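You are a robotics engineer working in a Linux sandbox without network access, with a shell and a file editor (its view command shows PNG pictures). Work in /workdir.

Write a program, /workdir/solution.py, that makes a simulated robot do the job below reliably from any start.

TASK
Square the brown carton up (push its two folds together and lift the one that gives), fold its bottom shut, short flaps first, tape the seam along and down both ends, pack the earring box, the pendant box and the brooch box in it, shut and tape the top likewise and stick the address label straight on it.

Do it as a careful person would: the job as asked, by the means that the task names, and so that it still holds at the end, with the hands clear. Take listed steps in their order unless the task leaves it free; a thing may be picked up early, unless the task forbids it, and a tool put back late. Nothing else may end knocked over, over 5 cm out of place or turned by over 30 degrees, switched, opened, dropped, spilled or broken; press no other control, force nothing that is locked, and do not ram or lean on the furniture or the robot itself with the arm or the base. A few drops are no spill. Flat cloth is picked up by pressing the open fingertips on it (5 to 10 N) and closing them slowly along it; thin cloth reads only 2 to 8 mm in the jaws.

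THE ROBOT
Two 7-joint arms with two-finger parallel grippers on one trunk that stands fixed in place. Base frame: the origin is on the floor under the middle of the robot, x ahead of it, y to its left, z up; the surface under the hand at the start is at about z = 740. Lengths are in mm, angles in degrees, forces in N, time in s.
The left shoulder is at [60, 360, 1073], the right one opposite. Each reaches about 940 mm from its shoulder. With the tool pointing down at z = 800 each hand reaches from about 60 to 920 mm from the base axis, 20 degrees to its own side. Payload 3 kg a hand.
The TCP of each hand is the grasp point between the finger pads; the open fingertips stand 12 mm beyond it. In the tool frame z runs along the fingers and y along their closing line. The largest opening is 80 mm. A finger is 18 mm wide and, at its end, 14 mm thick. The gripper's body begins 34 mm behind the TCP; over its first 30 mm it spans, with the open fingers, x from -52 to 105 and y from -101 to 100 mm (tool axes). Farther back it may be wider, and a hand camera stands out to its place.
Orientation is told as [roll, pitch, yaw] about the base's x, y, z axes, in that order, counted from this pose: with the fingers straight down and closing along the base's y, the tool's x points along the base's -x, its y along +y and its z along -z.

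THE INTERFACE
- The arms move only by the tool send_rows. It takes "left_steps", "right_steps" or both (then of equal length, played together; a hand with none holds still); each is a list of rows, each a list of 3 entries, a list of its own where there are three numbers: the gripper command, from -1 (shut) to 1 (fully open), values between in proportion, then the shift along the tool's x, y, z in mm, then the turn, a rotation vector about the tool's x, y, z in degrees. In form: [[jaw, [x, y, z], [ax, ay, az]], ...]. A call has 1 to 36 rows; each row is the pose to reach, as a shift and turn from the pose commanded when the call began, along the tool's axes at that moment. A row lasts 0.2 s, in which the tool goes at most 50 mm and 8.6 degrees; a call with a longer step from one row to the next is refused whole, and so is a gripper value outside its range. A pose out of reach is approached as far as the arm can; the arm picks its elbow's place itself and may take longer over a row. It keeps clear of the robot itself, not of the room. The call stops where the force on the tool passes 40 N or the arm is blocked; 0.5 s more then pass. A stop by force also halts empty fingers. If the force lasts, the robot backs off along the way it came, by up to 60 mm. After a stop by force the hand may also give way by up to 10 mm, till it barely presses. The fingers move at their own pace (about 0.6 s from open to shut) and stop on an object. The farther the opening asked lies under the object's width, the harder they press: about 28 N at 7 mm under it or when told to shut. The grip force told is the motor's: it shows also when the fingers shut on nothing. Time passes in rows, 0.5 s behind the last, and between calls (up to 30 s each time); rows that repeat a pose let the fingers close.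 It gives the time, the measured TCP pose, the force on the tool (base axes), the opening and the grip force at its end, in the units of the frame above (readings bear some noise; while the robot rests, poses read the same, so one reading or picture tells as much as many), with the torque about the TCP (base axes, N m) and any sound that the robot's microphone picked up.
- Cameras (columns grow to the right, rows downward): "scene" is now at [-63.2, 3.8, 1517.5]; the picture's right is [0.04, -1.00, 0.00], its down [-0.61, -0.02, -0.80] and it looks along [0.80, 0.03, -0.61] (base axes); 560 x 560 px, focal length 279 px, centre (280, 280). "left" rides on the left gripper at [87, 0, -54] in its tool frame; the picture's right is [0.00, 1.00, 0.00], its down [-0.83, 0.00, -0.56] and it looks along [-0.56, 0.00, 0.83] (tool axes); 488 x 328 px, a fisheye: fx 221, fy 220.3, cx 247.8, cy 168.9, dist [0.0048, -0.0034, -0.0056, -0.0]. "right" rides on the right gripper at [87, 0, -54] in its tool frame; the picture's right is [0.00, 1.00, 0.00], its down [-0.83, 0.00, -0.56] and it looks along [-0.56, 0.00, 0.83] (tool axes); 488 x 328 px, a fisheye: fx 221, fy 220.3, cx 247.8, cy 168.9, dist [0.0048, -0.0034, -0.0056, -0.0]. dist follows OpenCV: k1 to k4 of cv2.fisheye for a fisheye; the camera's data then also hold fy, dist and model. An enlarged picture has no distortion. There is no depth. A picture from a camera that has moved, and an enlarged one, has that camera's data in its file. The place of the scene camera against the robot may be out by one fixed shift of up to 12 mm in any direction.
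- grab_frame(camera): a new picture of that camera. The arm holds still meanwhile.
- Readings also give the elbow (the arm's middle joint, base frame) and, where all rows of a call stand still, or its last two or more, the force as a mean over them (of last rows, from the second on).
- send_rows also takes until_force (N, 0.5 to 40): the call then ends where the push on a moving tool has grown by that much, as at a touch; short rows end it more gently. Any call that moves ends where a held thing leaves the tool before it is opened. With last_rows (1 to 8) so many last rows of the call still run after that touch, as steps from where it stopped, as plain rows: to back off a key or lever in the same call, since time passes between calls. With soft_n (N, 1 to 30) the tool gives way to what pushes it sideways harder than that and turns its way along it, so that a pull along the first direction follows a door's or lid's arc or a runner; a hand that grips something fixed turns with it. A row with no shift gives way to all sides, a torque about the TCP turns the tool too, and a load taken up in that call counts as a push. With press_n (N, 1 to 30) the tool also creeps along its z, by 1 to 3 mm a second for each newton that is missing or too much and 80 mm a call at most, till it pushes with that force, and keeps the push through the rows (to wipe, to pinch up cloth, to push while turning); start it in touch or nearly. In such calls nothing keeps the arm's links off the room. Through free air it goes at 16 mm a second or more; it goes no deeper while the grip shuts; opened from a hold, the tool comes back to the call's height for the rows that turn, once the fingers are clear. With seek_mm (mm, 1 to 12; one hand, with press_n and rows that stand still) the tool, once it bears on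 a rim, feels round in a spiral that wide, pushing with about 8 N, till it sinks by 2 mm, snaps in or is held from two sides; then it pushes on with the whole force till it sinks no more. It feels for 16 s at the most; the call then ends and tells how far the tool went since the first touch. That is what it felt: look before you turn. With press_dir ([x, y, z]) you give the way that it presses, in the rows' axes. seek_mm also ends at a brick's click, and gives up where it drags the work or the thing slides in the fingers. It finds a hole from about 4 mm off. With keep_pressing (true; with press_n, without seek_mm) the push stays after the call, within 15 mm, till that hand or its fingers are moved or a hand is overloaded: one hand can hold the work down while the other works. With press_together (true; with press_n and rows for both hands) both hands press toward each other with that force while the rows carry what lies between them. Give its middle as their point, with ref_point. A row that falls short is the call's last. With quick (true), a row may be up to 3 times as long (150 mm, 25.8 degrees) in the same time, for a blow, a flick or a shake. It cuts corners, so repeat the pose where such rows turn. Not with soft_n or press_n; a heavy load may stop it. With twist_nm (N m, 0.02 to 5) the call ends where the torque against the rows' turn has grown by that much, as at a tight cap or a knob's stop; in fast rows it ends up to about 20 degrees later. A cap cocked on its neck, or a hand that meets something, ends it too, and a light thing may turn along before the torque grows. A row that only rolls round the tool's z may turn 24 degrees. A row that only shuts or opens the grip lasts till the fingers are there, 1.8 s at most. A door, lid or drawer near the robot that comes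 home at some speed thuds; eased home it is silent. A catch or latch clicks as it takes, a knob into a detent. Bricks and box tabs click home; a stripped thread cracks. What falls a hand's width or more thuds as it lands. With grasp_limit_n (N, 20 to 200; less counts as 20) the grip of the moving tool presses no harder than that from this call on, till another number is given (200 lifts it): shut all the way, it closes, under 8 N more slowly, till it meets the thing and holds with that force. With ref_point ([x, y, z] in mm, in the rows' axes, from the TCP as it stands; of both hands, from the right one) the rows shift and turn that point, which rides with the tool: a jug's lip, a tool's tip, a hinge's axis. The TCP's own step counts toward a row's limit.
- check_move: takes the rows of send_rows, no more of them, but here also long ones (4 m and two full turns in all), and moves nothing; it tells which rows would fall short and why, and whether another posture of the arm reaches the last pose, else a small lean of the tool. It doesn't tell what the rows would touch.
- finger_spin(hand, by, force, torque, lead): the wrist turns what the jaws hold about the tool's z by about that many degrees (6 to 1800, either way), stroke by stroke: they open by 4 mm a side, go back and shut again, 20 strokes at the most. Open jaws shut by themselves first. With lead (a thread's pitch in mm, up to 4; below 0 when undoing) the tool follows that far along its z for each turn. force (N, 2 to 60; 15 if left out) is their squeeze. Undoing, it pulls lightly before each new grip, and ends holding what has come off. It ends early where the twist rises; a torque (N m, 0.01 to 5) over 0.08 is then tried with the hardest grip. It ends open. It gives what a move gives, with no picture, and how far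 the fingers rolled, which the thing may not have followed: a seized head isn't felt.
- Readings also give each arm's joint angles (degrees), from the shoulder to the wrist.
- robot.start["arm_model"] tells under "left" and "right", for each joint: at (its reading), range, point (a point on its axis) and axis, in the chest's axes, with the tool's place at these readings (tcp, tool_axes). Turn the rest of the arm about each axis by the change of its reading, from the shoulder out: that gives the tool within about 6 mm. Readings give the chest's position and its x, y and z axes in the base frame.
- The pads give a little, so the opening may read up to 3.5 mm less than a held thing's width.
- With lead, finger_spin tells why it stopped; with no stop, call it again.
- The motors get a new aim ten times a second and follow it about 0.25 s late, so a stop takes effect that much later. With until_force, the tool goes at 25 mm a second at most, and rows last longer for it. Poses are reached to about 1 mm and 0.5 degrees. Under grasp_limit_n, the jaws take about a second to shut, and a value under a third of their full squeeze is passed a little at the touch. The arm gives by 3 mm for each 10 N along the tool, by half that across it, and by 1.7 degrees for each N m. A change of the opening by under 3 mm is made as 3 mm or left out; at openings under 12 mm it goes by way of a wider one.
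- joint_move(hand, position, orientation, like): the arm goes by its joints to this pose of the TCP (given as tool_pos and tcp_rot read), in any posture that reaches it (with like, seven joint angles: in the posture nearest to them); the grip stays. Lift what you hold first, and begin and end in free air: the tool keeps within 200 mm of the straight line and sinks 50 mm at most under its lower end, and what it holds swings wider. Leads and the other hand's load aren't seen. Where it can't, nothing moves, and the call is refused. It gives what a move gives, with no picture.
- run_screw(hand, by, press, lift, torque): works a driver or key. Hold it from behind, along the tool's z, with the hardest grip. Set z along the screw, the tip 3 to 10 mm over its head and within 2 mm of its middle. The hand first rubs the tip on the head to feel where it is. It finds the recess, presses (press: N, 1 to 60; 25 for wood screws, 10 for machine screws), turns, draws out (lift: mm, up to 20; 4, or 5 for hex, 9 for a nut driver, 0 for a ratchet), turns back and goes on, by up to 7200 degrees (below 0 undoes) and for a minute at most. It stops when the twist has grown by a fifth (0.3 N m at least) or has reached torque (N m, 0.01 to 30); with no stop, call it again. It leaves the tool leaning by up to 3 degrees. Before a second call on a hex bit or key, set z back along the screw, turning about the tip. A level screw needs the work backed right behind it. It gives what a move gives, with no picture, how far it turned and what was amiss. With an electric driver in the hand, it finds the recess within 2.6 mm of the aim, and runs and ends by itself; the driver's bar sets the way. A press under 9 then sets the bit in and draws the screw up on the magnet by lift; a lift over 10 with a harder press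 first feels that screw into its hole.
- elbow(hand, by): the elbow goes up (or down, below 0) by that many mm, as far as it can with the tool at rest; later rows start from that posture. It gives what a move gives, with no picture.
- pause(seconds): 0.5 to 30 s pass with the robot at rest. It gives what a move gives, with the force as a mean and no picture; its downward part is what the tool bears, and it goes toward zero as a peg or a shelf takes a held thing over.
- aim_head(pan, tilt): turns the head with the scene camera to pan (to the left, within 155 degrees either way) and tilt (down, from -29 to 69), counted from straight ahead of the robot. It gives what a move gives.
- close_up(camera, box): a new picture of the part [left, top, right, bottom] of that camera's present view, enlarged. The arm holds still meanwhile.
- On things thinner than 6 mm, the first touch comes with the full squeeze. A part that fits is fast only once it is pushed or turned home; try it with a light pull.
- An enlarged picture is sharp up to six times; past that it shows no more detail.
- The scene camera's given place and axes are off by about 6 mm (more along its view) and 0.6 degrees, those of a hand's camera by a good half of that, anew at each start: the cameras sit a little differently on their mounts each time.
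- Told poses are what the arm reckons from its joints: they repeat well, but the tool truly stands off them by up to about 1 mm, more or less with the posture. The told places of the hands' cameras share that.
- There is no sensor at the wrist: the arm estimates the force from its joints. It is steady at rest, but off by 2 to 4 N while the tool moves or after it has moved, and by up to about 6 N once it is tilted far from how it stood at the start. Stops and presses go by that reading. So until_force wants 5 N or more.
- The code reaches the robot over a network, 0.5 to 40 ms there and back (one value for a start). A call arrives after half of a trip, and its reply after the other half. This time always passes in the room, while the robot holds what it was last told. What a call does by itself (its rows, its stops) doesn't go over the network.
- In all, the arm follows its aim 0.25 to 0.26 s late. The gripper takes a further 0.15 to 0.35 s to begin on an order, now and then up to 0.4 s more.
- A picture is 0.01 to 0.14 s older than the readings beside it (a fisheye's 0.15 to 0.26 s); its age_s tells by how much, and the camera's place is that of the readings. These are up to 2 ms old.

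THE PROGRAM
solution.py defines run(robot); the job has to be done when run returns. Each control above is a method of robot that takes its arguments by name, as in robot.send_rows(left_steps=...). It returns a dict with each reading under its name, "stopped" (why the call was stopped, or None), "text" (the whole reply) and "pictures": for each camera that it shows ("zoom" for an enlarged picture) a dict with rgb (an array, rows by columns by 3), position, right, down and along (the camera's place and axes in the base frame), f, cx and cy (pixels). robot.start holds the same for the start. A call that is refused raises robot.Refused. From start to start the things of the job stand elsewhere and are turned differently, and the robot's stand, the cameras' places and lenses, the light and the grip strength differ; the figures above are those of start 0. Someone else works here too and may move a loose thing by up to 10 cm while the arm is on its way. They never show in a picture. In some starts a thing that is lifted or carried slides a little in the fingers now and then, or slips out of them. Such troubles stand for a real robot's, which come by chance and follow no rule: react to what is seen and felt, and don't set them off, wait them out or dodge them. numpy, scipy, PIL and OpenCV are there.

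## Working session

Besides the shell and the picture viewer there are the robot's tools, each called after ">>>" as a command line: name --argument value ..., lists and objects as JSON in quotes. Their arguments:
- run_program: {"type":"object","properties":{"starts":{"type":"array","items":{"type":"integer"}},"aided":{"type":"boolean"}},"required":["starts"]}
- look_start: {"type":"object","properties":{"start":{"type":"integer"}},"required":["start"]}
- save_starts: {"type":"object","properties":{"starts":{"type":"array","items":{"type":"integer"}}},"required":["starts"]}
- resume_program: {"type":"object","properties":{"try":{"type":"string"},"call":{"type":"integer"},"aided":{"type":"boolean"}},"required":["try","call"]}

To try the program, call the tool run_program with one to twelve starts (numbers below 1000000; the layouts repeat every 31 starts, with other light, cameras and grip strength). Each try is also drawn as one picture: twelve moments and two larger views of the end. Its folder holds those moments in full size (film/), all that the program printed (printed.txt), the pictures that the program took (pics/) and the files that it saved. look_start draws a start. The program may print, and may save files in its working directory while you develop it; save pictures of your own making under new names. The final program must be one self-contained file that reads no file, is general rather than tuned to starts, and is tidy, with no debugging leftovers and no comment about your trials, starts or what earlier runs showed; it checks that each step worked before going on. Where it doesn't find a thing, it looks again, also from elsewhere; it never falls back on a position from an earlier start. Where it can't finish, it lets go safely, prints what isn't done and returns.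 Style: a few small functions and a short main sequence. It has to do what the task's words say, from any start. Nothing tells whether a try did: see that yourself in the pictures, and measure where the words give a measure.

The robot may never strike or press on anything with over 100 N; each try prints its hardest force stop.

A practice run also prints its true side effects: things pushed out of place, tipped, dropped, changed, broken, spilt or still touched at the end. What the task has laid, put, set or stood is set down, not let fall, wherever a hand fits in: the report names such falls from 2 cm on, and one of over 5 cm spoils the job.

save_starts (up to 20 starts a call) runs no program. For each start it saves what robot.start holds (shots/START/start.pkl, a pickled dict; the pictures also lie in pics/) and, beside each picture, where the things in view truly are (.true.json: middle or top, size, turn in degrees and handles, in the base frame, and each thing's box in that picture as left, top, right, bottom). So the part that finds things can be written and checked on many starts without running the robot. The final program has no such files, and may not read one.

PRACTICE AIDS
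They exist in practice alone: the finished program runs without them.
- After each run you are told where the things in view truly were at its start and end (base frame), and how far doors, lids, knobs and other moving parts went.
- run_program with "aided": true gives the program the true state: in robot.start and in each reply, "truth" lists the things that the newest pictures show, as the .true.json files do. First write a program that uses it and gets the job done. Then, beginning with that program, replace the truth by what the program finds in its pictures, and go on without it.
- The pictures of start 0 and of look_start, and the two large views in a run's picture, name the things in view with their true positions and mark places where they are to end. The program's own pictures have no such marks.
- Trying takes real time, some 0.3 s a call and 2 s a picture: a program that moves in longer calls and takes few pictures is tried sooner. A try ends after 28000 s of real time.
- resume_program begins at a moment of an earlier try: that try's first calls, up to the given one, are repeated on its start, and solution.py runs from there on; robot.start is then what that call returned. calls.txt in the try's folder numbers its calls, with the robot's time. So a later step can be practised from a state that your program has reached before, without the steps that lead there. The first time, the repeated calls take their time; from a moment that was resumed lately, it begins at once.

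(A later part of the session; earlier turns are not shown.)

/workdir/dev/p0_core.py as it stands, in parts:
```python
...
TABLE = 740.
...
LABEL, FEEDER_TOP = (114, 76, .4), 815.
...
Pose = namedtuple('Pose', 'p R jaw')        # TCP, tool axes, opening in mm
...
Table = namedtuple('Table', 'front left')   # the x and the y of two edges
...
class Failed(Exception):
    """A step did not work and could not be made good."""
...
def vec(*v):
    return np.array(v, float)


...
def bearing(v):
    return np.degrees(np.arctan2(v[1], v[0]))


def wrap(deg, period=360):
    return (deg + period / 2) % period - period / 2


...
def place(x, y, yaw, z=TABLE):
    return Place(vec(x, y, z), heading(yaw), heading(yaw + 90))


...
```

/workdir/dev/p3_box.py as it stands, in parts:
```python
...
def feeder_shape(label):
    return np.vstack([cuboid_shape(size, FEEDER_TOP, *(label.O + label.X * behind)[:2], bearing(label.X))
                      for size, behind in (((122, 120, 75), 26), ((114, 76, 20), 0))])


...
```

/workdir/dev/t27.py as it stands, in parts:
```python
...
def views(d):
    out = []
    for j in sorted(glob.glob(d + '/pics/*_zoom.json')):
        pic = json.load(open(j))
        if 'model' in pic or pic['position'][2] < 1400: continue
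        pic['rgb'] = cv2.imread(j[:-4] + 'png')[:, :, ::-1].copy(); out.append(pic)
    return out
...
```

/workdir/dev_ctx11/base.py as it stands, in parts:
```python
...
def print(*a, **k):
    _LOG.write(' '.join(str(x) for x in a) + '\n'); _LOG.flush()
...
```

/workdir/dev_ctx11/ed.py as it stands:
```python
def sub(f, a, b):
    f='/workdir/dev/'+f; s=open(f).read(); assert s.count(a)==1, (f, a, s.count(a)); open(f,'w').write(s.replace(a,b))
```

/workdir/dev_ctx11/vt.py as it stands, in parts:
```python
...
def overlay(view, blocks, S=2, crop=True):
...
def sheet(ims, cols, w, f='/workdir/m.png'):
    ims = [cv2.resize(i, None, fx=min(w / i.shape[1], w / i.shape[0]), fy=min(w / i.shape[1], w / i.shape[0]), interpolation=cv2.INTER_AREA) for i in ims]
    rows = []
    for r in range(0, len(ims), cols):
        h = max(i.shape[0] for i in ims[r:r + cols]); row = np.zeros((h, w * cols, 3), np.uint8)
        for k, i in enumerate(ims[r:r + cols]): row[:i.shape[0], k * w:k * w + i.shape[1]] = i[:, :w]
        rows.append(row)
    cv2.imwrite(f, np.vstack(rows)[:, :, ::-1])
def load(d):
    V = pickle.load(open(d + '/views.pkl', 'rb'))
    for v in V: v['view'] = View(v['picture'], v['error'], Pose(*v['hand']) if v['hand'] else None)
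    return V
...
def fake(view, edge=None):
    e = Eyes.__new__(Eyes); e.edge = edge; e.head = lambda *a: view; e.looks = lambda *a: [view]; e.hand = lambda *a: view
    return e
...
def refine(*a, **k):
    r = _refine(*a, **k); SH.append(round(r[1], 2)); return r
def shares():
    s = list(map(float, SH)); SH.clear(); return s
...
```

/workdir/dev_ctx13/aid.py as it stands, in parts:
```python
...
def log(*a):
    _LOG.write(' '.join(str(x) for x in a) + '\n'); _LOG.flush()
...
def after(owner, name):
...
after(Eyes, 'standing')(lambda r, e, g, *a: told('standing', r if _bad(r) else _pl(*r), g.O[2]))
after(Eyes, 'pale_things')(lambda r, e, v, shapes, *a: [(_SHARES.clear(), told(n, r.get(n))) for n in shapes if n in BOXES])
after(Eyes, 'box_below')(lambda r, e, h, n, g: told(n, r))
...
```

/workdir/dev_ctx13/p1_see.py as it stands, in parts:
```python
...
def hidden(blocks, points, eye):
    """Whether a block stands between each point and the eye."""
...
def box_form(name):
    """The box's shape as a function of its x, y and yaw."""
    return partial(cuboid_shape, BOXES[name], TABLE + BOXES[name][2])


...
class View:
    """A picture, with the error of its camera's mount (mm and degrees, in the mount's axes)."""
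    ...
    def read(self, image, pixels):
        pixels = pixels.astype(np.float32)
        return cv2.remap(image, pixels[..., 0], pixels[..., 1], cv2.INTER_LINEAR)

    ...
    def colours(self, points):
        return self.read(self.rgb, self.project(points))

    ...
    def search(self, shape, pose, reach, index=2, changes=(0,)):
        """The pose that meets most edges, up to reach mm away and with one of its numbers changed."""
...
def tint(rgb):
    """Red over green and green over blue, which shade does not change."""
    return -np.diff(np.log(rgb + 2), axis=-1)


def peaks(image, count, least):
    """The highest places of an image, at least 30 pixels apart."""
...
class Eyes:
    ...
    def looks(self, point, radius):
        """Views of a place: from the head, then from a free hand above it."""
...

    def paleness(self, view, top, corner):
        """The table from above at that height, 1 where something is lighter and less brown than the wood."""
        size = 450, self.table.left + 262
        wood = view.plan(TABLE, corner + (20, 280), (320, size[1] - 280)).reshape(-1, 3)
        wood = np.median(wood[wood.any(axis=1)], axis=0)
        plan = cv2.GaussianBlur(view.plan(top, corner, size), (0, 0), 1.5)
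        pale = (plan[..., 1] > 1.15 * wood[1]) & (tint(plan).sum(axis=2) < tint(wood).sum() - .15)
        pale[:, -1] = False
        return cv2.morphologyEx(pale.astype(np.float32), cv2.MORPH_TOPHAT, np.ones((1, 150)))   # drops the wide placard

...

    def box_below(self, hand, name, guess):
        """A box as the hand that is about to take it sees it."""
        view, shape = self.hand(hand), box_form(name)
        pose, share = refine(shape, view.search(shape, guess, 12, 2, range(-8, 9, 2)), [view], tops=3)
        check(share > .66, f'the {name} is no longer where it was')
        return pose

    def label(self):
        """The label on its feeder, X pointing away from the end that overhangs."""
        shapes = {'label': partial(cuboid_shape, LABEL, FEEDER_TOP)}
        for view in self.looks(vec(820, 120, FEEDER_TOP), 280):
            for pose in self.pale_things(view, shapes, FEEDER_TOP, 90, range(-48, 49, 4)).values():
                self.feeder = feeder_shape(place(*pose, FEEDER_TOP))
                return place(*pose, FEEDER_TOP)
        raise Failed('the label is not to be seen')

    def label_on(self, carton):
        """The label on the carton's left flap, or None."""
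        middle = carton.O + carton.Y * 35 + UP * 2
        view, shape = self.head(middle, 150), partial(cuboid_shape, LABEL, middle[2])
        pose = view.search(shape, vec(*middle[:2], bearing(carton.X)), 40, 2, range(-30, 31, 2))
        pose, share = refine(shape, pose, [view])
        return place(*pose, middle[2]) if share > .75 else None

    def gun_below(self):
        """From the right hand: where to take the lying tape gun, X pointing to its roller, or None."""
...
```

```bash
cd /workdir && cat dev/e42.py; cat mp.sh final.sh dev/ed.py; cat dev/e43.py; grep -h "s address label \[" runs/08[2-6]_*/log.txt | awk '{for(i=1;i<=NF;i++) if ($i ~ /^0\.[0-9][0-9](,|$)/ || $i ~ /^1\.00/) {n=split($i,a,","); m=0; for(k=1;k<=n;k++) if (a[k]>m) m=a[k]; if (n>1) print m}}' | sort | uniq -c; sed -n 490,503p runs/086_start193/calls.txt | cut -c1-150
```

```text
def setup(robot):
    _R[0] = r = Counted(robot)
    r.start = {**robot.pause(seconds=.5), 'pictures': robot.grab_frame(camera='scene')['pictures']}
    job = Job(r); arms, eyes = job.arms, job.eyes
    for e, v in zip(eyes.errors.values(), ([-4.1, 4.9, -3.8, -0.3, 0.3, 0.1], [0.3, 4.0, -3.3, -0.0, -0.1, 0.1], [-3.3, 2.4, -4.0, 0.3, -0.2, -0.2])): e[:] = v
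    eyes.table = Table(535, 310)
    job.carton = place(635, -176, -5, RIM_BOTTOM_UP); job.angles = [45, 90, 44, 90]
    job.look()
    return job, arms, eyes, r
def run(robot):
    job, arms, eyes, r = setup(robot)
    _bring = bring_gun; drops = list(DROPS)
    def bring(arms, carton):
        if not drops: raise Failed('done')
        got = []
        mv = arms.move; arms.move = lambda ways, *a, **k: got.extend([ways[RIGHT]] if isinstance(ways[RIGHT], Pose) else ways[RIGHT])
        _bring(arms, carton); arms.move = mv
        path = arms.sample({RIGHT: got}, 35, 6)[RIGHT]; n = int(drops.pop(0) * len(path))
        arms.move({RIGHT: path[:n]}, 35.1, 6.1); at = arms.aim[RIGHT].p
        arms.grip(RIGHT, 40); job.let_go()
        eyes.head(vec(740, -300, TABLE), 400); _KEPT[-1]['tag'] = 'dropped'
        t = truth(r.last).get('red tape gun')
        print('DROP', n, len(path), at, np.sum(np.linalg.norm(np.diff([p.p for p in path[:n]], axis=0), axis=1)).round(), t and (t['centre'], t['yaw'], t.get('tilt')))
        raise Stopped('dropped')
    globals()['bring_gun'] = bring
    try: job.do(job.tape)
    except Failed as e: print(e)
    finally: dump()
#!/bin/bash
cd /workdir/dev; cat p0_core.py p1_see.py p2_do.py p3_box.py p4_job.py aid.py "$@" > /workdir/solution.py; python3 -c "exec(open('/workdir/solution.py').read())"
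#!/bin/bash
cd /workdir/dev; cat p0_core.py p1_see.py p2_do.py p3_box.py p4_job.py > /workdir/solution.py; python3 -c "exec(open('/workdir/solution.py').read())"
def sub(f, a, b):
    f='/workdir/dev/'+f; s=open(f).read(); assert s.count(a)==1, (f, a, s.count(a)); open(f,'w').write(s.replace(a,b))

# dev: after the job, look at the far end of the carton
_J = []
after(Job, '__init__')(lambda r, j, *a: _J.append(j))
_run2 = run
def run(robot):
    _run2(robot)
    j = _J[0]; O, X, Y = j.carton
    if O[2] != RIM_UPRIGHT: return
    try:
        j.arms.travel({RIGHT: Pose(O + X * 125 - Y * 40 + UP * 70, axes(leaning(X, 8), X), 80)}, 1000)
    except Failed as e: log('far', e)
    j.eyes.hand(RIGHT); _KEPT[-1]['far'] = (tuple(j.carton)); j.arms.park(); dump()
      5 0.71
      2 0.78
      7 0.80
      3 0.81
      2 0.82
      1 0.83
      5 0.84
      2 0.88
      2 0.89
      3 0.91
      5 0.95
      8 0.96
      2 0.97
      9 0.98
      4 0.99
     15 1.00
490 1112.2 s send_rows
491 1113.6 s send_rows
492 1118.5 s send_rows
493 1126.3 s send_rows
494 1127.1 s send_rows
495 1128.9 s send_rows
496 1132.8 s send_rows
497 1134.5 s send_rows
498 1137.7 s send_rows
499 1139.2 s send_rows
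500 1141.5 s send_rows
501 1149.1 s send_rows
502 1149.1 s close_up
503 1150.6 s close_up
```

```bash
cd /workdir && for r in runs/08[2-6]_*; do [ -f $r/log.txt ] && grep -h "s address label \[" $r/log.txt | grep "," | sed "s|^|${r#runs/} |" | cut -c1-140; done | sort -k8 | awk '{print}' | grep -v "1.00\|0.9[5-9]"
```

```text
083_start171    see #22 s address label [858  -5   1] 0.89,0.89,0.41,0.77,0.77,0.30,0.47 err [ 0.2 -0.7 -0.2]
086_start204    see #22 s address label [856  12   7] 0.80,0.66,0.80,0.43,0.37,0.38,0.80 err [-0.5  0.8  0.4]
086_start204    see #482 s address label [856  12   7] 0.80,0.80,0.64,0.80,0.80,0.43,0.50 err [-0.5  0.8  0.3]
083_start166    see #22 s address label [772  64   2] 0.64,0.84,0.84,0.50,0.31,0.38,0.48 err [ 0.  -0.2 -0.6]
083_start166    see #350 s address label [772  64   2] 0.84,0.84,0.50,0.62,0.38,0.48,0.84 err [-0.1 -0.8 -0.7]
084_start181    see #22 s address label [829  78  24] 0.80,0.80,0.36,0.50,0.50,0.50,0.69 err [ 0.6 -1.7 -0.6]
084_start181    see #406 s address label [829  78  24] 0.80,0.80,0.50,0.50,0.50,0.80,0.83 err [ 0.7 -1.6 -0.6]
083_start163    see #26 s address label [871  83  13] 0.80,0.80,0.45,0.51,0.80,0.43,0.41 err [ 1.7 -2.9 -1. ]
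083_start163    see #415 s address label [871  83  13] 0.80,0.80,0.51,0.51,0.80,0.29,0.80 err [ 1.7 -2.9 -1.1]
084_start172    see #22 s address label [815 128  12] 0.78,0.78,0.43,0.48,0.50,0.78,0.48 err [ 3.1 -1.  -1.1]
084_start172    see #388 s address label [815 128  12] 0.78,0.78,0.48,0.50,0.78,0.48,0.78 err [ 3.1 -1.  -1.1]
084_start179    see #403 s address label [842 133  -1] 0.81,0.81,0.62,0.50,0.81,0.50,0.62 err [ 1.7 -1.6 -0.6]
084_start179    see #22 s address label [842 133  -1] 0.81,0.81,0.82,0.50,0.50,0.81,0.20 err [ 2.  -1.6 -0.6]
083_start159    see #359 s address label [842 134   0] 0.91,0.91,0.75,0.50,0.91,0.75,0.62 err [ 1.7 -0.7 -0.3]
083_start159    see #22 s address label [842 134   0] 0.91,0.91,0.78,0.50,0.91,0.43,0.78 err [ 1.7 -0.7 -0.2]
084_start182    see #22 s address label [854 134  17] 0.81,0.81,0.52,0.49,0.37,0.81,0.21 err [ 2.3 -2.6 -0.6]
084_start182    see #364 s address label [854 134  17] 0.81,0.81,0.52,0.49,0.81,0.81,0.58 err [ 2.4 -2.6 -0.7]
083_start168    see #387 s address label [841 135   0] 0.84,0.82,0.62,0.50,0.84,0.62,0.50 err [ 1.1 -0.2  0. ]
083_start168    see #22 s address label [841 135   0] 0.84,0.82,0.84,0.50,0.84,0.50,0.29 err [ 1.1 -0.2  0.1]
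083_start164    see #22 s address label [747 198  10] 0.88,0.88,0.50,0.50,0.38,0.71,0.50 err [-0.  -0.9 -0.5]
083_start164    see #703 s address label [747 198  10] 0.88,0.88,0.50,0.50,0.67,0.50,0.56 err [-0.  -0.9 -0.6]
086_start205    see #22 s address label [805 239  10] 0.89,0.89,0.48,0.52,0.54,0.67,0.66 err [ 4.2 -1.  -0.6]
086_start205    see #377 s address label [805 239  10] 0.89,0.91,0.65,0.48,0.52,0.65,0.91 err [ 4.2 -1.  -0.6]
084_start174    see #22 s address label [801 240  11] 0.82,0.82,0.49,0.52,0.53,0.69,0.46 err [-0.2  0.2 -0.3]
084_start174    see #320 s address label [801 240  11] 0.84,0.82,0.49,0.52,0.68,0.43,0.44 err [-0.2  0.2 -0.3]
084_start180    see #22 s address label [830 274  21] 0.79,0.80,0.49,0.38,0.52,0.65,0.45 err [ 2.  -1.1 -0. ]
084_start180    see #630 s address label [830 274  21] 0.80,0.80,0.48,0.52,0.64,0.77,0.80 err [ 2.1 -1.1 -0. ]
086_start193    see #513 s address label [ 875 -116    0] 0.46,0.71,0.71,0.71,0.47,0.48,0.43 err [ 389.6 -576.    89.6]
086_start193    see #537 s address label [ 875 -116    0] 0.71,0.71,0.71,0.44,0.71,0.44,0.42 err [ 389.6 -576.    89.6]
086_start193    see #525 s address label [ 875 -116    0] 0.71,0.71,0.71,0.46,0.71,0.46,0.42 err [ 389.6 -581.   -44.4]
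086_start193    see #548 s address label [ 875 -116    0] 0.71,0.71,0.71,0.47,0.71,0.47,0.42 err [ 390.6 -576.    89.6]
086_start193    see #560 s address label [ 875 -116    0] 0.71,0.71,0.71,0.71,0.45,0.45,0.51 err [ 388.6 -577.   -89.4]
```

```bash
cd /workdir && cat dev/vt.py; ls shots | head -50 | tr '\n' ' '; ls dev/t*.py
```

```text
import sys, pickle, glob, time, os, json
for f in ('p0_core', 'p1_see', 'p2_do', 'p3_box'): exec(open('/workdir/dev/%s.py' % f).read())
np.set_printoptions(precision=1, suppress=True, linewidth=200)
os.chdir('/workdir')
def overlay(view, blocks, S=2, crop=True):
    im = cv2.resize(view.picture['rgb'], None, fx=S, fy=S, interpolation=cv2.INTER_CUBIC).copy()
    m = view.match(blocks, 2); s = m.samples
    pp = view.project(on_blocks(blocks, s)[0])
    for p, a in zip(pp, m.met):
        cv2.circle(im, tuple(int(round(((v + .5) * S - .5) * 8)) for v in p), 10, (0, 255, 0) if a else (255, 0, 0), -1, cv2.LINE_AA, 3)
    if crop and len(pp):
        lo = np.maximum((pp.min(0) * S - 25).astype(int), 0); hi = (pp.max(0) * S + 25).astype(int); im = im[lo[1]:hi[1], lo[0]:hi[0]]
    return im
def sheet(ims, cols, w, f='/workdir/m.png'):
    ims = [cv2.resize(i, None, fx=min(w / i.shape[1], w / i.shape[0]), fy=min(w / i.shape[1], w / i.shape[0]), interpolation=cv2.INTER_AREA) for i in ims]
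    rows = []
    for r in range(0, len(ims), cols):
        h = max(i.shape[0] for i in ims[r:r + cols]); row = np.zeros((h, w * cols, 3), np.uint8)
        for k, i in enumerate(ims[r:r + cols]): row[:i.shape[0], k * w:k * w + i.shape[1]] = i[:, :w]
        rows.append(row)
    cv2.imwrite(f, np.vstack(rows)[:, :, ::-1])
def load(d):
    V = pickle.load(open(d + '/views.pkl', 'rb'))
    for v in V: v['view'] = View(v['picture'], v['error'], Pose(*v['hand']) if v['hand'] else None)
    return V
def true_box(v, n):
    t = v['truth'].get(n)
    return t and vec(*t['centre'][:2], t['yaw'] + 90 * (n == 'pendant box'))
def fake(view, edge=None):
    e = Eyes.__new__(Eyes); e.edge = edge; e.head = lambda *a: view; e.looks = lambda *a: [view]; e.hand = lambda *a: view
    return e
SH = []
_refine = refine
def refine(*a, **k):
    r = _refine(*a, **k); SH.append(round(r[1], 2)); return r
def shares():
    s = list(map(float, SH)); SH.clear(); return s
def layout(s):
    T = {}
    for c in ('scene', 'left', 'right'):
        for t in json.load(open(f'/workdir/shots/{s}/pics/000_{c}.true.json'))['things']: T[t['name']] = t
    return T
0 1 10 11 12 13 14 15 16 17 18 19 2 20 21 22 23 24 25 26 27 28 29 3 30 4 5 6 7 8 9 dev/t1.py
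dev/t10.py
dev/t11.py
dev/t12.py
dev/t13.py
dev/t14.py
dev/t15.py
dev/t16.py
dev/t17.py
dev/t18.py
dev/t19.py
dev/t2.py
dev/t20.py
dev/t21.py
dev/t22.py
dev/t23.py
dev/t24.py
dev/t25.py
dev/t26.py
dev/t27.py
dev/t3.py
dev/t30.py
dev/t31.py
dev/t4.py
dev/t5.py
dev/t6.py
dev/t7.py
dev/t8.py
dev/t9.py
dev/tools.py
```

```bash
cd /workdir && cat > dev/t32.py <<'E'
exec(open('/workdir/dev/vt.py').read())
import re
for d in sys.argv[1:]:
    if not os.path.exists(d + '/views.pkl'): continue
    L = open(d + '/log.txt').read()
    m = re.search(r'Table\(front=(\d+), left=(\d+)', L)
    if not m: continue
    V = pickle.load(open(d + '/views.pkl', 'rb'))
    done = 0
    for v in V:
        t = [x for x in v['told'] if x[0] == 'address label' and ',' in x[2]]
        if not t: continue
        done += 1
        if done > 3: break
        view = View(v['picture'], v['error'], Pose(*v['hand']) if v['hand'] else None)
        e = fake(view); e.table = Table(int(m[1]), int(m[2]))
        corner = vec(e.table.front, -280); pale = e.paleness(view, FEEDER_TOP, corner); side = 90
        inner, outer = (cv2.blur(pale, (k, k), borderType=cv2.BORDER_CONSTANT)[:360] for k in (side * 2 // 3, side * 3))
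        shape = partial(cuboid_shape, LABEL, FEEDER_TOP); T = v['truth'].get('address label'); out = []
        for peak in peaks(inner - outer, 7, .2):
            pose, share = refine(shape, view.search(shape, vec(*corner + peak, 0), 20, 2, range(-48, 49, 4)), [view], tops=3)
            col = view.read(inner, (pose[:2] - corner)[None, None, ::-1])[0, 0]
            P = place(*pose, FEEDER_TOP)
            ring = np.array([P.O + P.X * x + P.Y * y for x in np.linspace(-15, 50, 8) for y in (-50, 50)])
            mid = np.array([P.O + P.X * x + P.Y * y for x in np.linspace(-45, 45, 8) for y in (-25, 0, 25)])
            ratio = np.median(view.colours(ring[None])[0].sum(axis=1)) / np.median(view.colours(mid[None])[0].sum(axis=1))
            ok = T and np.hypot(*(pose[:2] - T['centre'][:2])) < 10
            out.append(('T' if ok else 'f', round(share * min(1, 2 * col), 2), round(float(ratio), 2)))
        print(d[5:], v['n'], *['%s%.2f/%.2f' % o for o in sorted(set(out), key=lambda o: -o[1]) if o[1] > .55])
E
python3 dev/t32.py runs/08[346]_*
```

```text
083_start157 22 T0.98/0.35 f0.66/0.35
083_start157 421 T0.98/0.35 f0.70/0.35
083_start158 22 T0.99/0.33 f0.71/0.09 f0.65/0.08
083_start158 408 T0.99/0.33 f0.71/0.09 f0.65/0.08 f0.59/0.09
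083_start159 22 T0.91/0.36 f0.78/0.37
083_start159 359 T0.91/0.36 f0.75/0.37 T0.62/0.36
083_start161 22 T0.98/0.31 f0.59/0.37 f0.57/0.31
083_start161 400 T0.98/0.31 f0.75/0.32 f0.61/0.39 f0.57/0.31
083_start162 22 T1.00/0.31 f0.67/0.33
083_start162 391 T1.00/0.31 f0.77/0.32 f0.67/0.32
083_start163 26 T0.80/0.37
083_start163 415 T0.80/0.40
083_start164 22 T0.88/0.37 f0.71/0.37
083_start164 703 T0.88/0.38 f0.67/0.38 f0.56/0.39
083_start165 22 T1.00/0.36 f0.61/0.36
083_start165 365 T1.00/0.36 f0.62/0.37
083_start166 22 T0.84/0.32 f0.64/0.34
083_start166 350 T0.84/0.32 f0.62/0.33
083_start168 22 T0.84/0.35 T0.82/0.35
083_start168 387 T0.84/0.35 T0.82/0.35 f0.62/0.36
083_start169 22 T0.95/0.32
083_start169 431 T0.95/0.32 T0.94/0.32 f0.67/0.33
083_start171 22 T0.89/0.38 f0.77/0.39
084_start171 22 T0.95/0.38 f0.77/0.39
084_start171 483 T0.95/0.38 T0.94/0.38 T0.89/0.38 f0.76/0.39 f0.58/0.71
084_start172 22 T0.78/0.40
084_start172 388 T0.78/0.40
084_start173 23 T0.96/0.29 T0.95/0.29 f0.72/0.31
084_start173 406 T0.95/0.29 f0.70/0.31
084_start174 22 T0.82/0.37 f0.69/0.39
084_start174 320 T0.84/0.37 T0.82/0.37 f0.68/0.38
084_start175 26 T1.00/0.39 f0.60/0.39
084_start175 407 T1.00/0.39
084_start176 22 T1.00/0.30
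084_start176 397 T1.00/0.30
084_start177 22 T0.99/0.31 f0.68/0.31
084_start177 394 T0.99/0.31 f0.74/0.31 f0.70/inf
084_start178 22 T1.00/0.40 f0.63/0.40
084_start178 510 T1.00/0.40
084_start179 22 T0.82/0.38 T0.81/0.38
084_start179 403 T0.81/0.38 f0.62/0.39
084_start180 22 T0.80/0.38 T0.79/0.38 f0.65/0.08
084_start180 630 T0.80/0.38 f0.77/0.38 f0.64/0.39
084_start181 22 T0.80/0.34 f0.69/0.34
084_start181 406 T0.83/0.34 T0.80/0.34
084_start182 22 T0.81/0.37
084_start182 364 T0.81/0.36 f0.58/0.47
086_start193 22 T0.98/0.32 f0.72/0.33 f0.71/0.19
086_start193 487 T0.98/0.32 T0.97/0.32 f0.73/0.32 f0.71/0.20
086_start193 513 f0.71/0.20
086_start194 22 T0.97/0.38 T0.79/0.39
086_start194 442 T0.98/0.39
086_start195 22 T0.96/0.33
086_start195 744 T0.96/0.33 f0.65/0.34
086_start196 22 T0.98/0.43 f0.62/0.42
086_start196 445 T0.98/0.42 f0.62/0.42
086_start197 22 T0.96/0.39 T0.95/0.39 f0.63/0.40
086_start197 369 T0.96/0.39 f0.60/0.39
086_start199 22 T1.00/0.31 f0.73/0.31 f0.70/0.32
086_start200 22 T1.00/0.38 f0.62/0.49
086_start200 545 T1.00/0.37 f0.68/0.37 f0.59/0.49
086_start202 22 T0.97/0.36 f0.69/0.35 f0.67/0.36
086_start202 470 T0.96/0.36 T0.75/0.36 f0.67/0.36 f0.60/0.47
086_start203 22 T0.96/0.44
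086_start203 416 T0.96/0.44
086_start204 22 T0.80/0.36 f0.66/0.37
086_start204 482 T0.80/0.36 f0.64/0.36
086_start205 22 T0.89/0.36 f0.67/0.38 f0.66/0.37
086_start205 377 T0.91/0.37 T0.89/0.37 f0.65/0.38
086_start206 22 T1.00/0.33 T0.69/0.33 f0.57/0.41
086_start206 544 T1.00/0.33/workdir/dev/t32.py:26: RuntimeWarning: divide by zero encountered in scalar divide
  ratio = np.median(view.colours(ring[None])[0].sum(axis=1)) / np.median(view.colours(mid[None])[0].sum(axis=1))
```

```bash
cd /workdir && cat > dev/t33.py <<'E'
exec(open('/workdir/dev/vt.py').read())
import re
ims = []
for d, n in (('084_start180', 630), ('084_start172', 388), ('083_start159', 22), ('086_start193', 513)):
    d = 'runs/' + d
    L = open(d + '/log.txt').read(); m = re.search(r'Table\(front=(\d+), left=(\d+)', L)
    v = [v for v in pickle.load(open(d + '/views.pkl', 'rb')) if v['n'] == n][0]
    view = View(v['picture'], v['error'], None)
    e = fake(view); e.table = Table(int(m[1]), int(m[2]))
    corner = vec(e.table.front, -280); pale = e.paleness(view, FEEDER_TOP, corner); side = 90
    inner, outer = (cv2.blur(pale, (k, k), borderType=cv2.BORDER_CONSTANT)[:360] for k in (side * 2 // 3, side * 3))
    shape = partial(cuboid_shape, LABEL, FEEDER_TOP); out = {}
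    for peak in peaks(inner - outer, 7, .2):
        pose, share = refine(shape, view.search(shape, vec(*corner + peak, 0), 20, 2, range(-48, 49, 4)), [view], tops=3)
        out[round(share, 2)] = pose
    for s in sorted(out)[::-1][:2]:
        print(d, s, out[s]); ims.append(overlay(view, shape(*out[s])))
    ims.append(np.dstack([(pale[::-1, ::-1] * 255).astype(np.uint8)] * 3))
sheet(ims, 3, 330)
E
python3 dev/t33.py
```

```text
runs/084_start180 0.8 [830.1 274.   21. ]
runs/084_start180 0.77 [817.7 269.2  20.9]
runs/084_start172 0.78 [815.1 128.   11.9]
runs/084_start172 0.5 [868.1  -0.7   0.2]
runs/083_start159 0.91 [841.7 134.3  -0.2]
runs/083_start159 0.78 [875.3 134.1  -0.4]
runs/086_start193 0.71 [ 874.6 -116.    -0.4]
runs/086_start193 0.48 [875.1 -63.8  -0.4]
```

View /workdir/m.png

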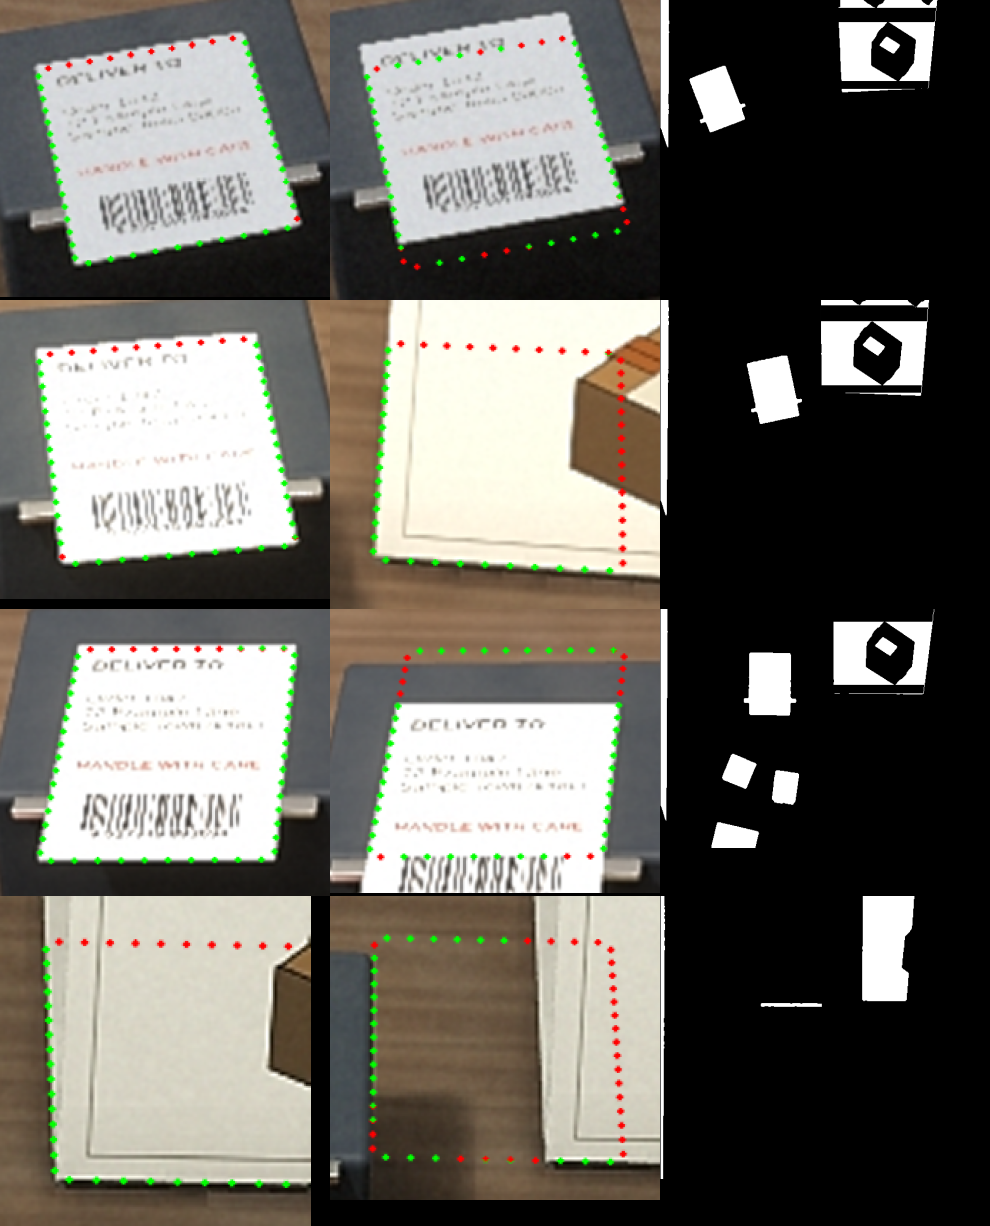

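```bash
cd /workdir && cp -r dev dev_ctx14 && cat > /tmp/ed1.py <<'E'
exec(open('/workdir/dev/ed.py').read())
s = open('/workdir/dev/p1_see.py').read()
a = s.index('    def paleness(self'); b = s.index('    def box_below(self')
s = s[:a] + '''    def paleness(self, view, top):
        """The table from above at that height, 1 where something is lighter and less brown than the wood.

        Also gives the x and y of its corner.
        """
        corner, size = vec(self.table.front, -280), (450, self.table.left + 262)
        wood = view.plan(TABLE, corner + (20, 280), (320, size[1] - 280)).reshape(-1, 3)
        wood = np.median(wood[wood.any(axis=1)], axis=0)
        plan = cv2.GaussianBlur(view.plan(top, corner, size), (0, 0), 1.5)
        pale = (plan[..., 1] > 1.15 * wood[1]) & (tint(plan).sum(axis=2) < tint(wood).sum() - .15)
        pale[:, -1] = False
        narrow = cv2.morphologyEx(pale.astype(np.float32), cv2.MORPH_TOPHAT, np.ones((1, 150)))     # not the placard
        return narrow, corner

    def boxes_in(self, view, names):
        """The named boxes that a view shows, told apart by how their edges fit the pale patches."""
        (pale, corner), fits, found = self.paleness(view, TABLE + 30), [], {}
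        inner, outer = (cv2.blur(pale, (k, k), borderType=cv2.BORDER_CONSTANT)[:360] for k in (34, 156))
        for peak, name in product(peaks(inner - outer, 7, .2), names):
            pose = view.search(box_form(name), vec(*corner + peak, 0), 20, 2, range(0, 180, 6))
            pose, share = refine(box_form(name), pose, [view], tops=3)
            if not hidden(self.feeder, vec(*pose[:2], TABLE + 30)[None], view.eye)[0]:
                colour = view.read(inner, (pose[:2] - corner)[None, None, ::-1])[0, 0]
                fits.append((share * min(1, 2 * colour), name, pose))
        for share, name, pose in sorted(fits, key=lambda fit: -fit[0]):
            if share > .7 and name not in found and all(np.hypot(*(pose - at)[:2]) > 42 for at in found.values()):
                found[name] = pose
        return found

    def boxes(self, names):
        """The x, y and yaw of each named box on the table."""
        found = {}
        for view in self.looks(vec(720, 100, TABLE), 360):
            found = {**self.boxes_in(view, names), **found}
            if len(found) == len(names):
                return {name: found[name] for name in names}
        raise Failed('not to be seen: ' + ', '.join(name for name in names if name not in found))

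''' + s[b:]
a = s.index('    def label(self'); b = s.index('    def label_on(self')
s = s[:a] + '''    def label(self):
        """The label on its feeder, X pointing away from the end that overhangs, or None."""
        shape, disc = partial(cuboid_shape, LABEL, FEEDER_TOP), cv2.getStructuringElement(cv2.MORPH_ELLIPSE, (21, 21))
        for view in self.looks(vec(820, 120, FEEDER_TOP), 280):
            pale, corner = self.paleness(view, FEEDER_TOP)
            for cleaning in (cv2.MORPH_CLOSE, cv2.MORPH_OPEN):      # of the print, then of the feeder's bar
                pale = cv2.morphologyEx(pale.astype(np.uint8), cleaning, disc)
            for outline in cv2.findContours(pale, cv2.RETR_EXTERNAL, cv2.CHAIN_APPROX_SIMPLE)[0]:
                middle, size, _ = cv2.minAreaRect(outline)
                if np.allclose(sorted(size, reverse=True), LABEL[:2], atol=12):
                    pose = view.search(shape, vec(*corner + middle[::-1], 0), 0, 2, range(-60, 61, 2))
                    pose, share = refine(shape, pose, [view])
                    if share > .6:
                        self.feeder = feeder_shape(place(*pose, FEEDER_TOP))
                        return place(*pose, FEEDER_TOP)
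        return None

''' + s[b:]
open('/workdir/dev/p1_see.py', 'w').write(s)
sub('aid.py', "after(Eyes, 'pale_things')", "after(Eyes, 'boxes_in')")
E
python3 /tmp/ed1.py; cat > dev/t32.py <<'E'
exec(open('/workdir/dev/vt.py').read())
import re
SZ = []
_mar = cv2.minAreaRect
class C:
    def __getattr__(s, n): return getattr(_cv2, n)
    def minAreaRect(s, o):
        r = _mar(o); SZ.append(tuple(int(round(x)) for x in sorted(r[1])[::-1])); return r
_cv2 = cv2; cv2 = C()
for d in sys.argv[1:]:
    if not os.path.exists(d + '/views.pkl'): continue
    L = open(d + '/log.txt').read()
    m = re.search(r'Table\(front=(\d+), left=(\d+)', L)
    if not m: continue
    V = pickle.load(open(d + '/views.pkl', 'rb'))
    done = 0
    for v in V:
        t = [x for x in v['told'] if x[0] == 'address label' and ',' in x[2]]
        if not t: continue
        done += 1
        if done > 3: break
        view = View(v['picture'], v['error'], Pose(*v['hand']) if v['hand'] else None)
        e = fake(view); e.table = Table(int(m[1]), int(m[2])); SZ.clear()
        P = e.label(); T = v['truth'].get('address label')
        print(d[5:], v['n'], P and T and np.r_[P.O[:2] - T['centre'][:2], wrap(bearing(P.X) - T['yaw'] - 90, 180)], shares(), [s for s in SZ if 90 < s[0] < 150 and 55 < s[1] < 100])
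E
python3 dev/t32.py runs/08[0-6]_* runs/07[0-9]_*
```

```text
083_start157 22 [ 1.2 -0.4 -0.5] [0.96] [(118, 88)]
083_start157 421 [ 1.2 -0.4 -0.5] [0.96] [(118, 87)]
083_start158 22 None [] [(118, 89)]
083_start158 408 [ 2.8 -1.1 -0.1] [0.97] [(118, 87)]
083_start159 22 None [] [(118, 89)]
083_start159 359 [ 1.7 -0.7 -0.3] [0.88] [(118, 87)]
083_start161 22 [ 3.1  0.  -0.3] [0.97] [(118, 88)]
083_start161 400 [ 3.   0.1 -0.3] [0.95] [(118, 86)]
083_start162 22 [ 3.   0.1 -0.3] [1.0] [(118, 87)]
083_start162 391 [ 3.   0.1 -0.3] [0.99] [(118, 86)]
083_start163 26 None [] [(118, 89)]
083_start163 415 [ 1.6 -2.9 -1.1] [0.8] [(118, 87)]
083_start164 22 None [] [(118, 89)]
083_start164 703 None [] [(118, 88)]
083_start165 22 None [] [(118, 88)]
083_start165 365 None [] [(118, 88)]
083_start166 22 None [] [(118, 89)]
083_start166 350 [-0.  -0.8 -0.7] [0.83] [(118, 87)]
083_start168 22 [ 1.1 -0.2  0.1] [0.83] [(123, 61), (118, 88)]
083_start168 387 [ 1.1 -0.2  0. ] [0.83] [(123, 61), (118, 87)]
083_start169 22 None [] [(118, 89)]
083_start169 431 None [] [(118, 89)]
083_start171 22 [ 0.3 -0.7 -0.2] [0.88] [(117, 86)]
084_start171 22 [ 0.1 -0.6 -0.2] [0.9] [(117, 86)]
084_start171 483 [ 0.2 -0.6 -0.2] [0.9] [(117, 86)]
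084_start172 22 None [] [(118, 89)]
084_start172 388 [ 3.1 -1.  -1.1] [0.78] [(118, 88)]
084_start173 23 None [] [(118, 88)]
084_start173 406 [ 0.9 -0.   0.2] [0.9] [(118, 87)]
084_start174 22 None [] [(119, 89)]
084_start174 320 None [] [(118, 88)]
084_start175 26 [0.3 1.8 0.2] [1.0] [(117, 87)]
084_start175 407 [0.3 1.8 0.2] [1.0] [(117, 86)]
084_start176 22 [ 2.5 -0.8 -0.6] [1.0] [(118, 86)]
084_start176 397 [ 2.5 -0.8 -0.6] [1.0] [(118, 85)]
084_start177 22 [-0.1  0.8  0. ] [0.97] [(118, 88)]
084_start177 394 [-0.1  0.8  0. ] [0.97] [(118, 86)]
084_start178 22 None [] [(118, 89)]
084_start178 510 [ 1.3  2.  -0.3] [1.0] [(117, 87)]
084_start179 22 [ 1.6 -1.6 -0.6] [0.81] [(118, 88)]
084_start179 403 [ 1.7 -1.6 -0.6] [0.81] [(118, 87)]
084_start180 22 None [] [(135, 68), (119, 90)]
084_start180 630 None [] [(119, 90)]
084_start181 22 None [] [(118, 88)]
084_start181 406 [ 0.6 -1.6 -0.6] [0.8] [(118, 87)]
084_start182 22 None [] [(119, 91)]
084_start182 364 [ 2.3 -2.6 -0.6] [0.81] [(118, 88)]
086_start193 22 [ 2.  -0.4 -0.4] [0.95] [(118, 87)]
086_start193 487 [ 2.  -0.3 -0.4] [0.95] [(118, 86)]
086_start193 513 None [] []
086_start194 22 None [] [(118, 88)]
086_start194 442 [ 2.5 -0.1 -0.8] [0.95] [(118, 86)]
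086_start195 22 None [] [(119, 92)]
086_start195 744 None [] [(118, 89)]
086_start196 22 [2.1 0.9 0.4] [0.95] [(117, 88)]
086_start196 445 [2.1 0.9 0.4] [0.96] [(117, 86)]
086_start197 22 [-0.   0.3 -0.1] [0.9] [(118, 87)]
086_start197 369 [0.6 0.4 0.3] [0.92] [(118, 85)]
086_start199 22 None [] [(118, 89)]
086_start200 22 None [] [(117, 89)]
086_start200 545 None [] [(117, 89)]
086_start202 22 [ 1.2  1.  -0.2] [0.94] [(118, 87)]
086_start202 470 [ 1.2  1.  -0.2] [0.93] [(118, 86)]
086_start203 22 [ 0.6 -0.1 -0.7] [0.91] [(117, 87)]
086_start203 416 [-0.4 -0.1 -0.7] [0.91] [(117, 87)]
086_start204 22 [-0.4  0.8  0.4] [0.8] [(118, 87)]
086_start204 482 [-0.4  0.8  0.4] [0.8] [(118, 87)]
086_start205 22 None [] [(119, 90)]
086_start205 377 None [] [(119, 90)]
086_start206 22 None [] [(118, 89)]
086_start206 544 [ 5.3 -3.2 -0.9] [1.0] [(118, 87)]
072_start103 22 None [] [(118, 90)]
072_start103 405 None [] [(118, 89)]
072_start104 22 None [] [(118, 88)]
072_start104 331 [ 2.9 -0.5 -0.7] [1.0] [(118, 87)]
072_start106 22 [-0.6  0.2 -0.1] [0.85] [(142, 63), (118, 87)]
072_start107 22 None [] [(118, 90)]
072_start107 428 None [] [(118, 89)]
072_start110 22 None [] [(118, 89)]
072_start112 22 [-0.6 -0.5 -0.2] [0.8] [(119, 87)]
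072_start112 371 [-0.6 -0.5 -0.2] [0.8] [(118, 87)]
072_start113 22 None [] [(119, 90)]
072_start113 390 [-0.2 -0.   0. ] [0.81] [(119, 87)]
072_start115 23 [-0.5 -0.1  0.1] [0.88] [(118, 87)]
072_start115 393 [-0.6 -0.1  0.1] [0.86] [(118, 86)]
072_start116 22 None [] [(118, 89)]
072_start117 22 [-2.6  2.2  0.4] [0.36, 0.87] [(122, 69), (118, 87)]
072_start117 407 [-2.6  2.2  0.4] [0.34, 0.88] [(123, 69), (118, 86)]
072_start118 22 None [] [(119, 90)]
072_start118 438 None [] [(118, 89)]
072_start97 22 [-1.   1.2  0.4] [1.0] [(139, 70), (117, 88)]
072_start97 358 [-0.9  1.2  0.4] [1.0] [(139, 70), (117, 86)]
079_start110 22 None [] [(118, 89)]
079_start116 22 None [] [(118, 88)]
079_start116 549 [ 3.1  0.2 -0.5] [1.0] [(118, 86)]
079_start119 26 None [] [(118, 90)]
079_start119 418 None [] [(118, 88)]
079_start120 22 [ 0.1 -0.5 -0.1] [0.8] [(118, 88)]
079_start120 370 [ 0.1 -0.5 -0.1] [0.81] [(118, 88)]
079_start123 22 [-0.  0. -0.] [0.86] [(118, 87)]
079_start124 22 [ 1.5 -1.6 -0.7] [0.82] [(118, 86)]
079_start125 22 None [] [(119, 89)]
079_start125 392 [-1.7  1.4  0.1] [0.81] [(119, 87)]
079_start129 23 [ 1.3 -1.3 -0.4] [0.89] [(117, 86)]
079_start129 438 [ 1.3 -1.3 -0.4] [0.89] [(117, 85)]
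079_start136 22 None [] [(118, 89)]
079_start136 422 [-2.1  0.8  0.1] [0.85] [(118, 88)]
079_start139 22 None [] [(118, 91)]
079_start139 447 None [] [(117, 89)]
079_start147 22 [ 0.4  2.7 -0.1] [0.99] [(118, 87)]
079_start147 489 [ 0.4  2.7 -0.1] [0.99] [(117, 87)]
079_start152 22 None [] [(119, 90)]
079_start152 383 None [] [(118, 89)]
```

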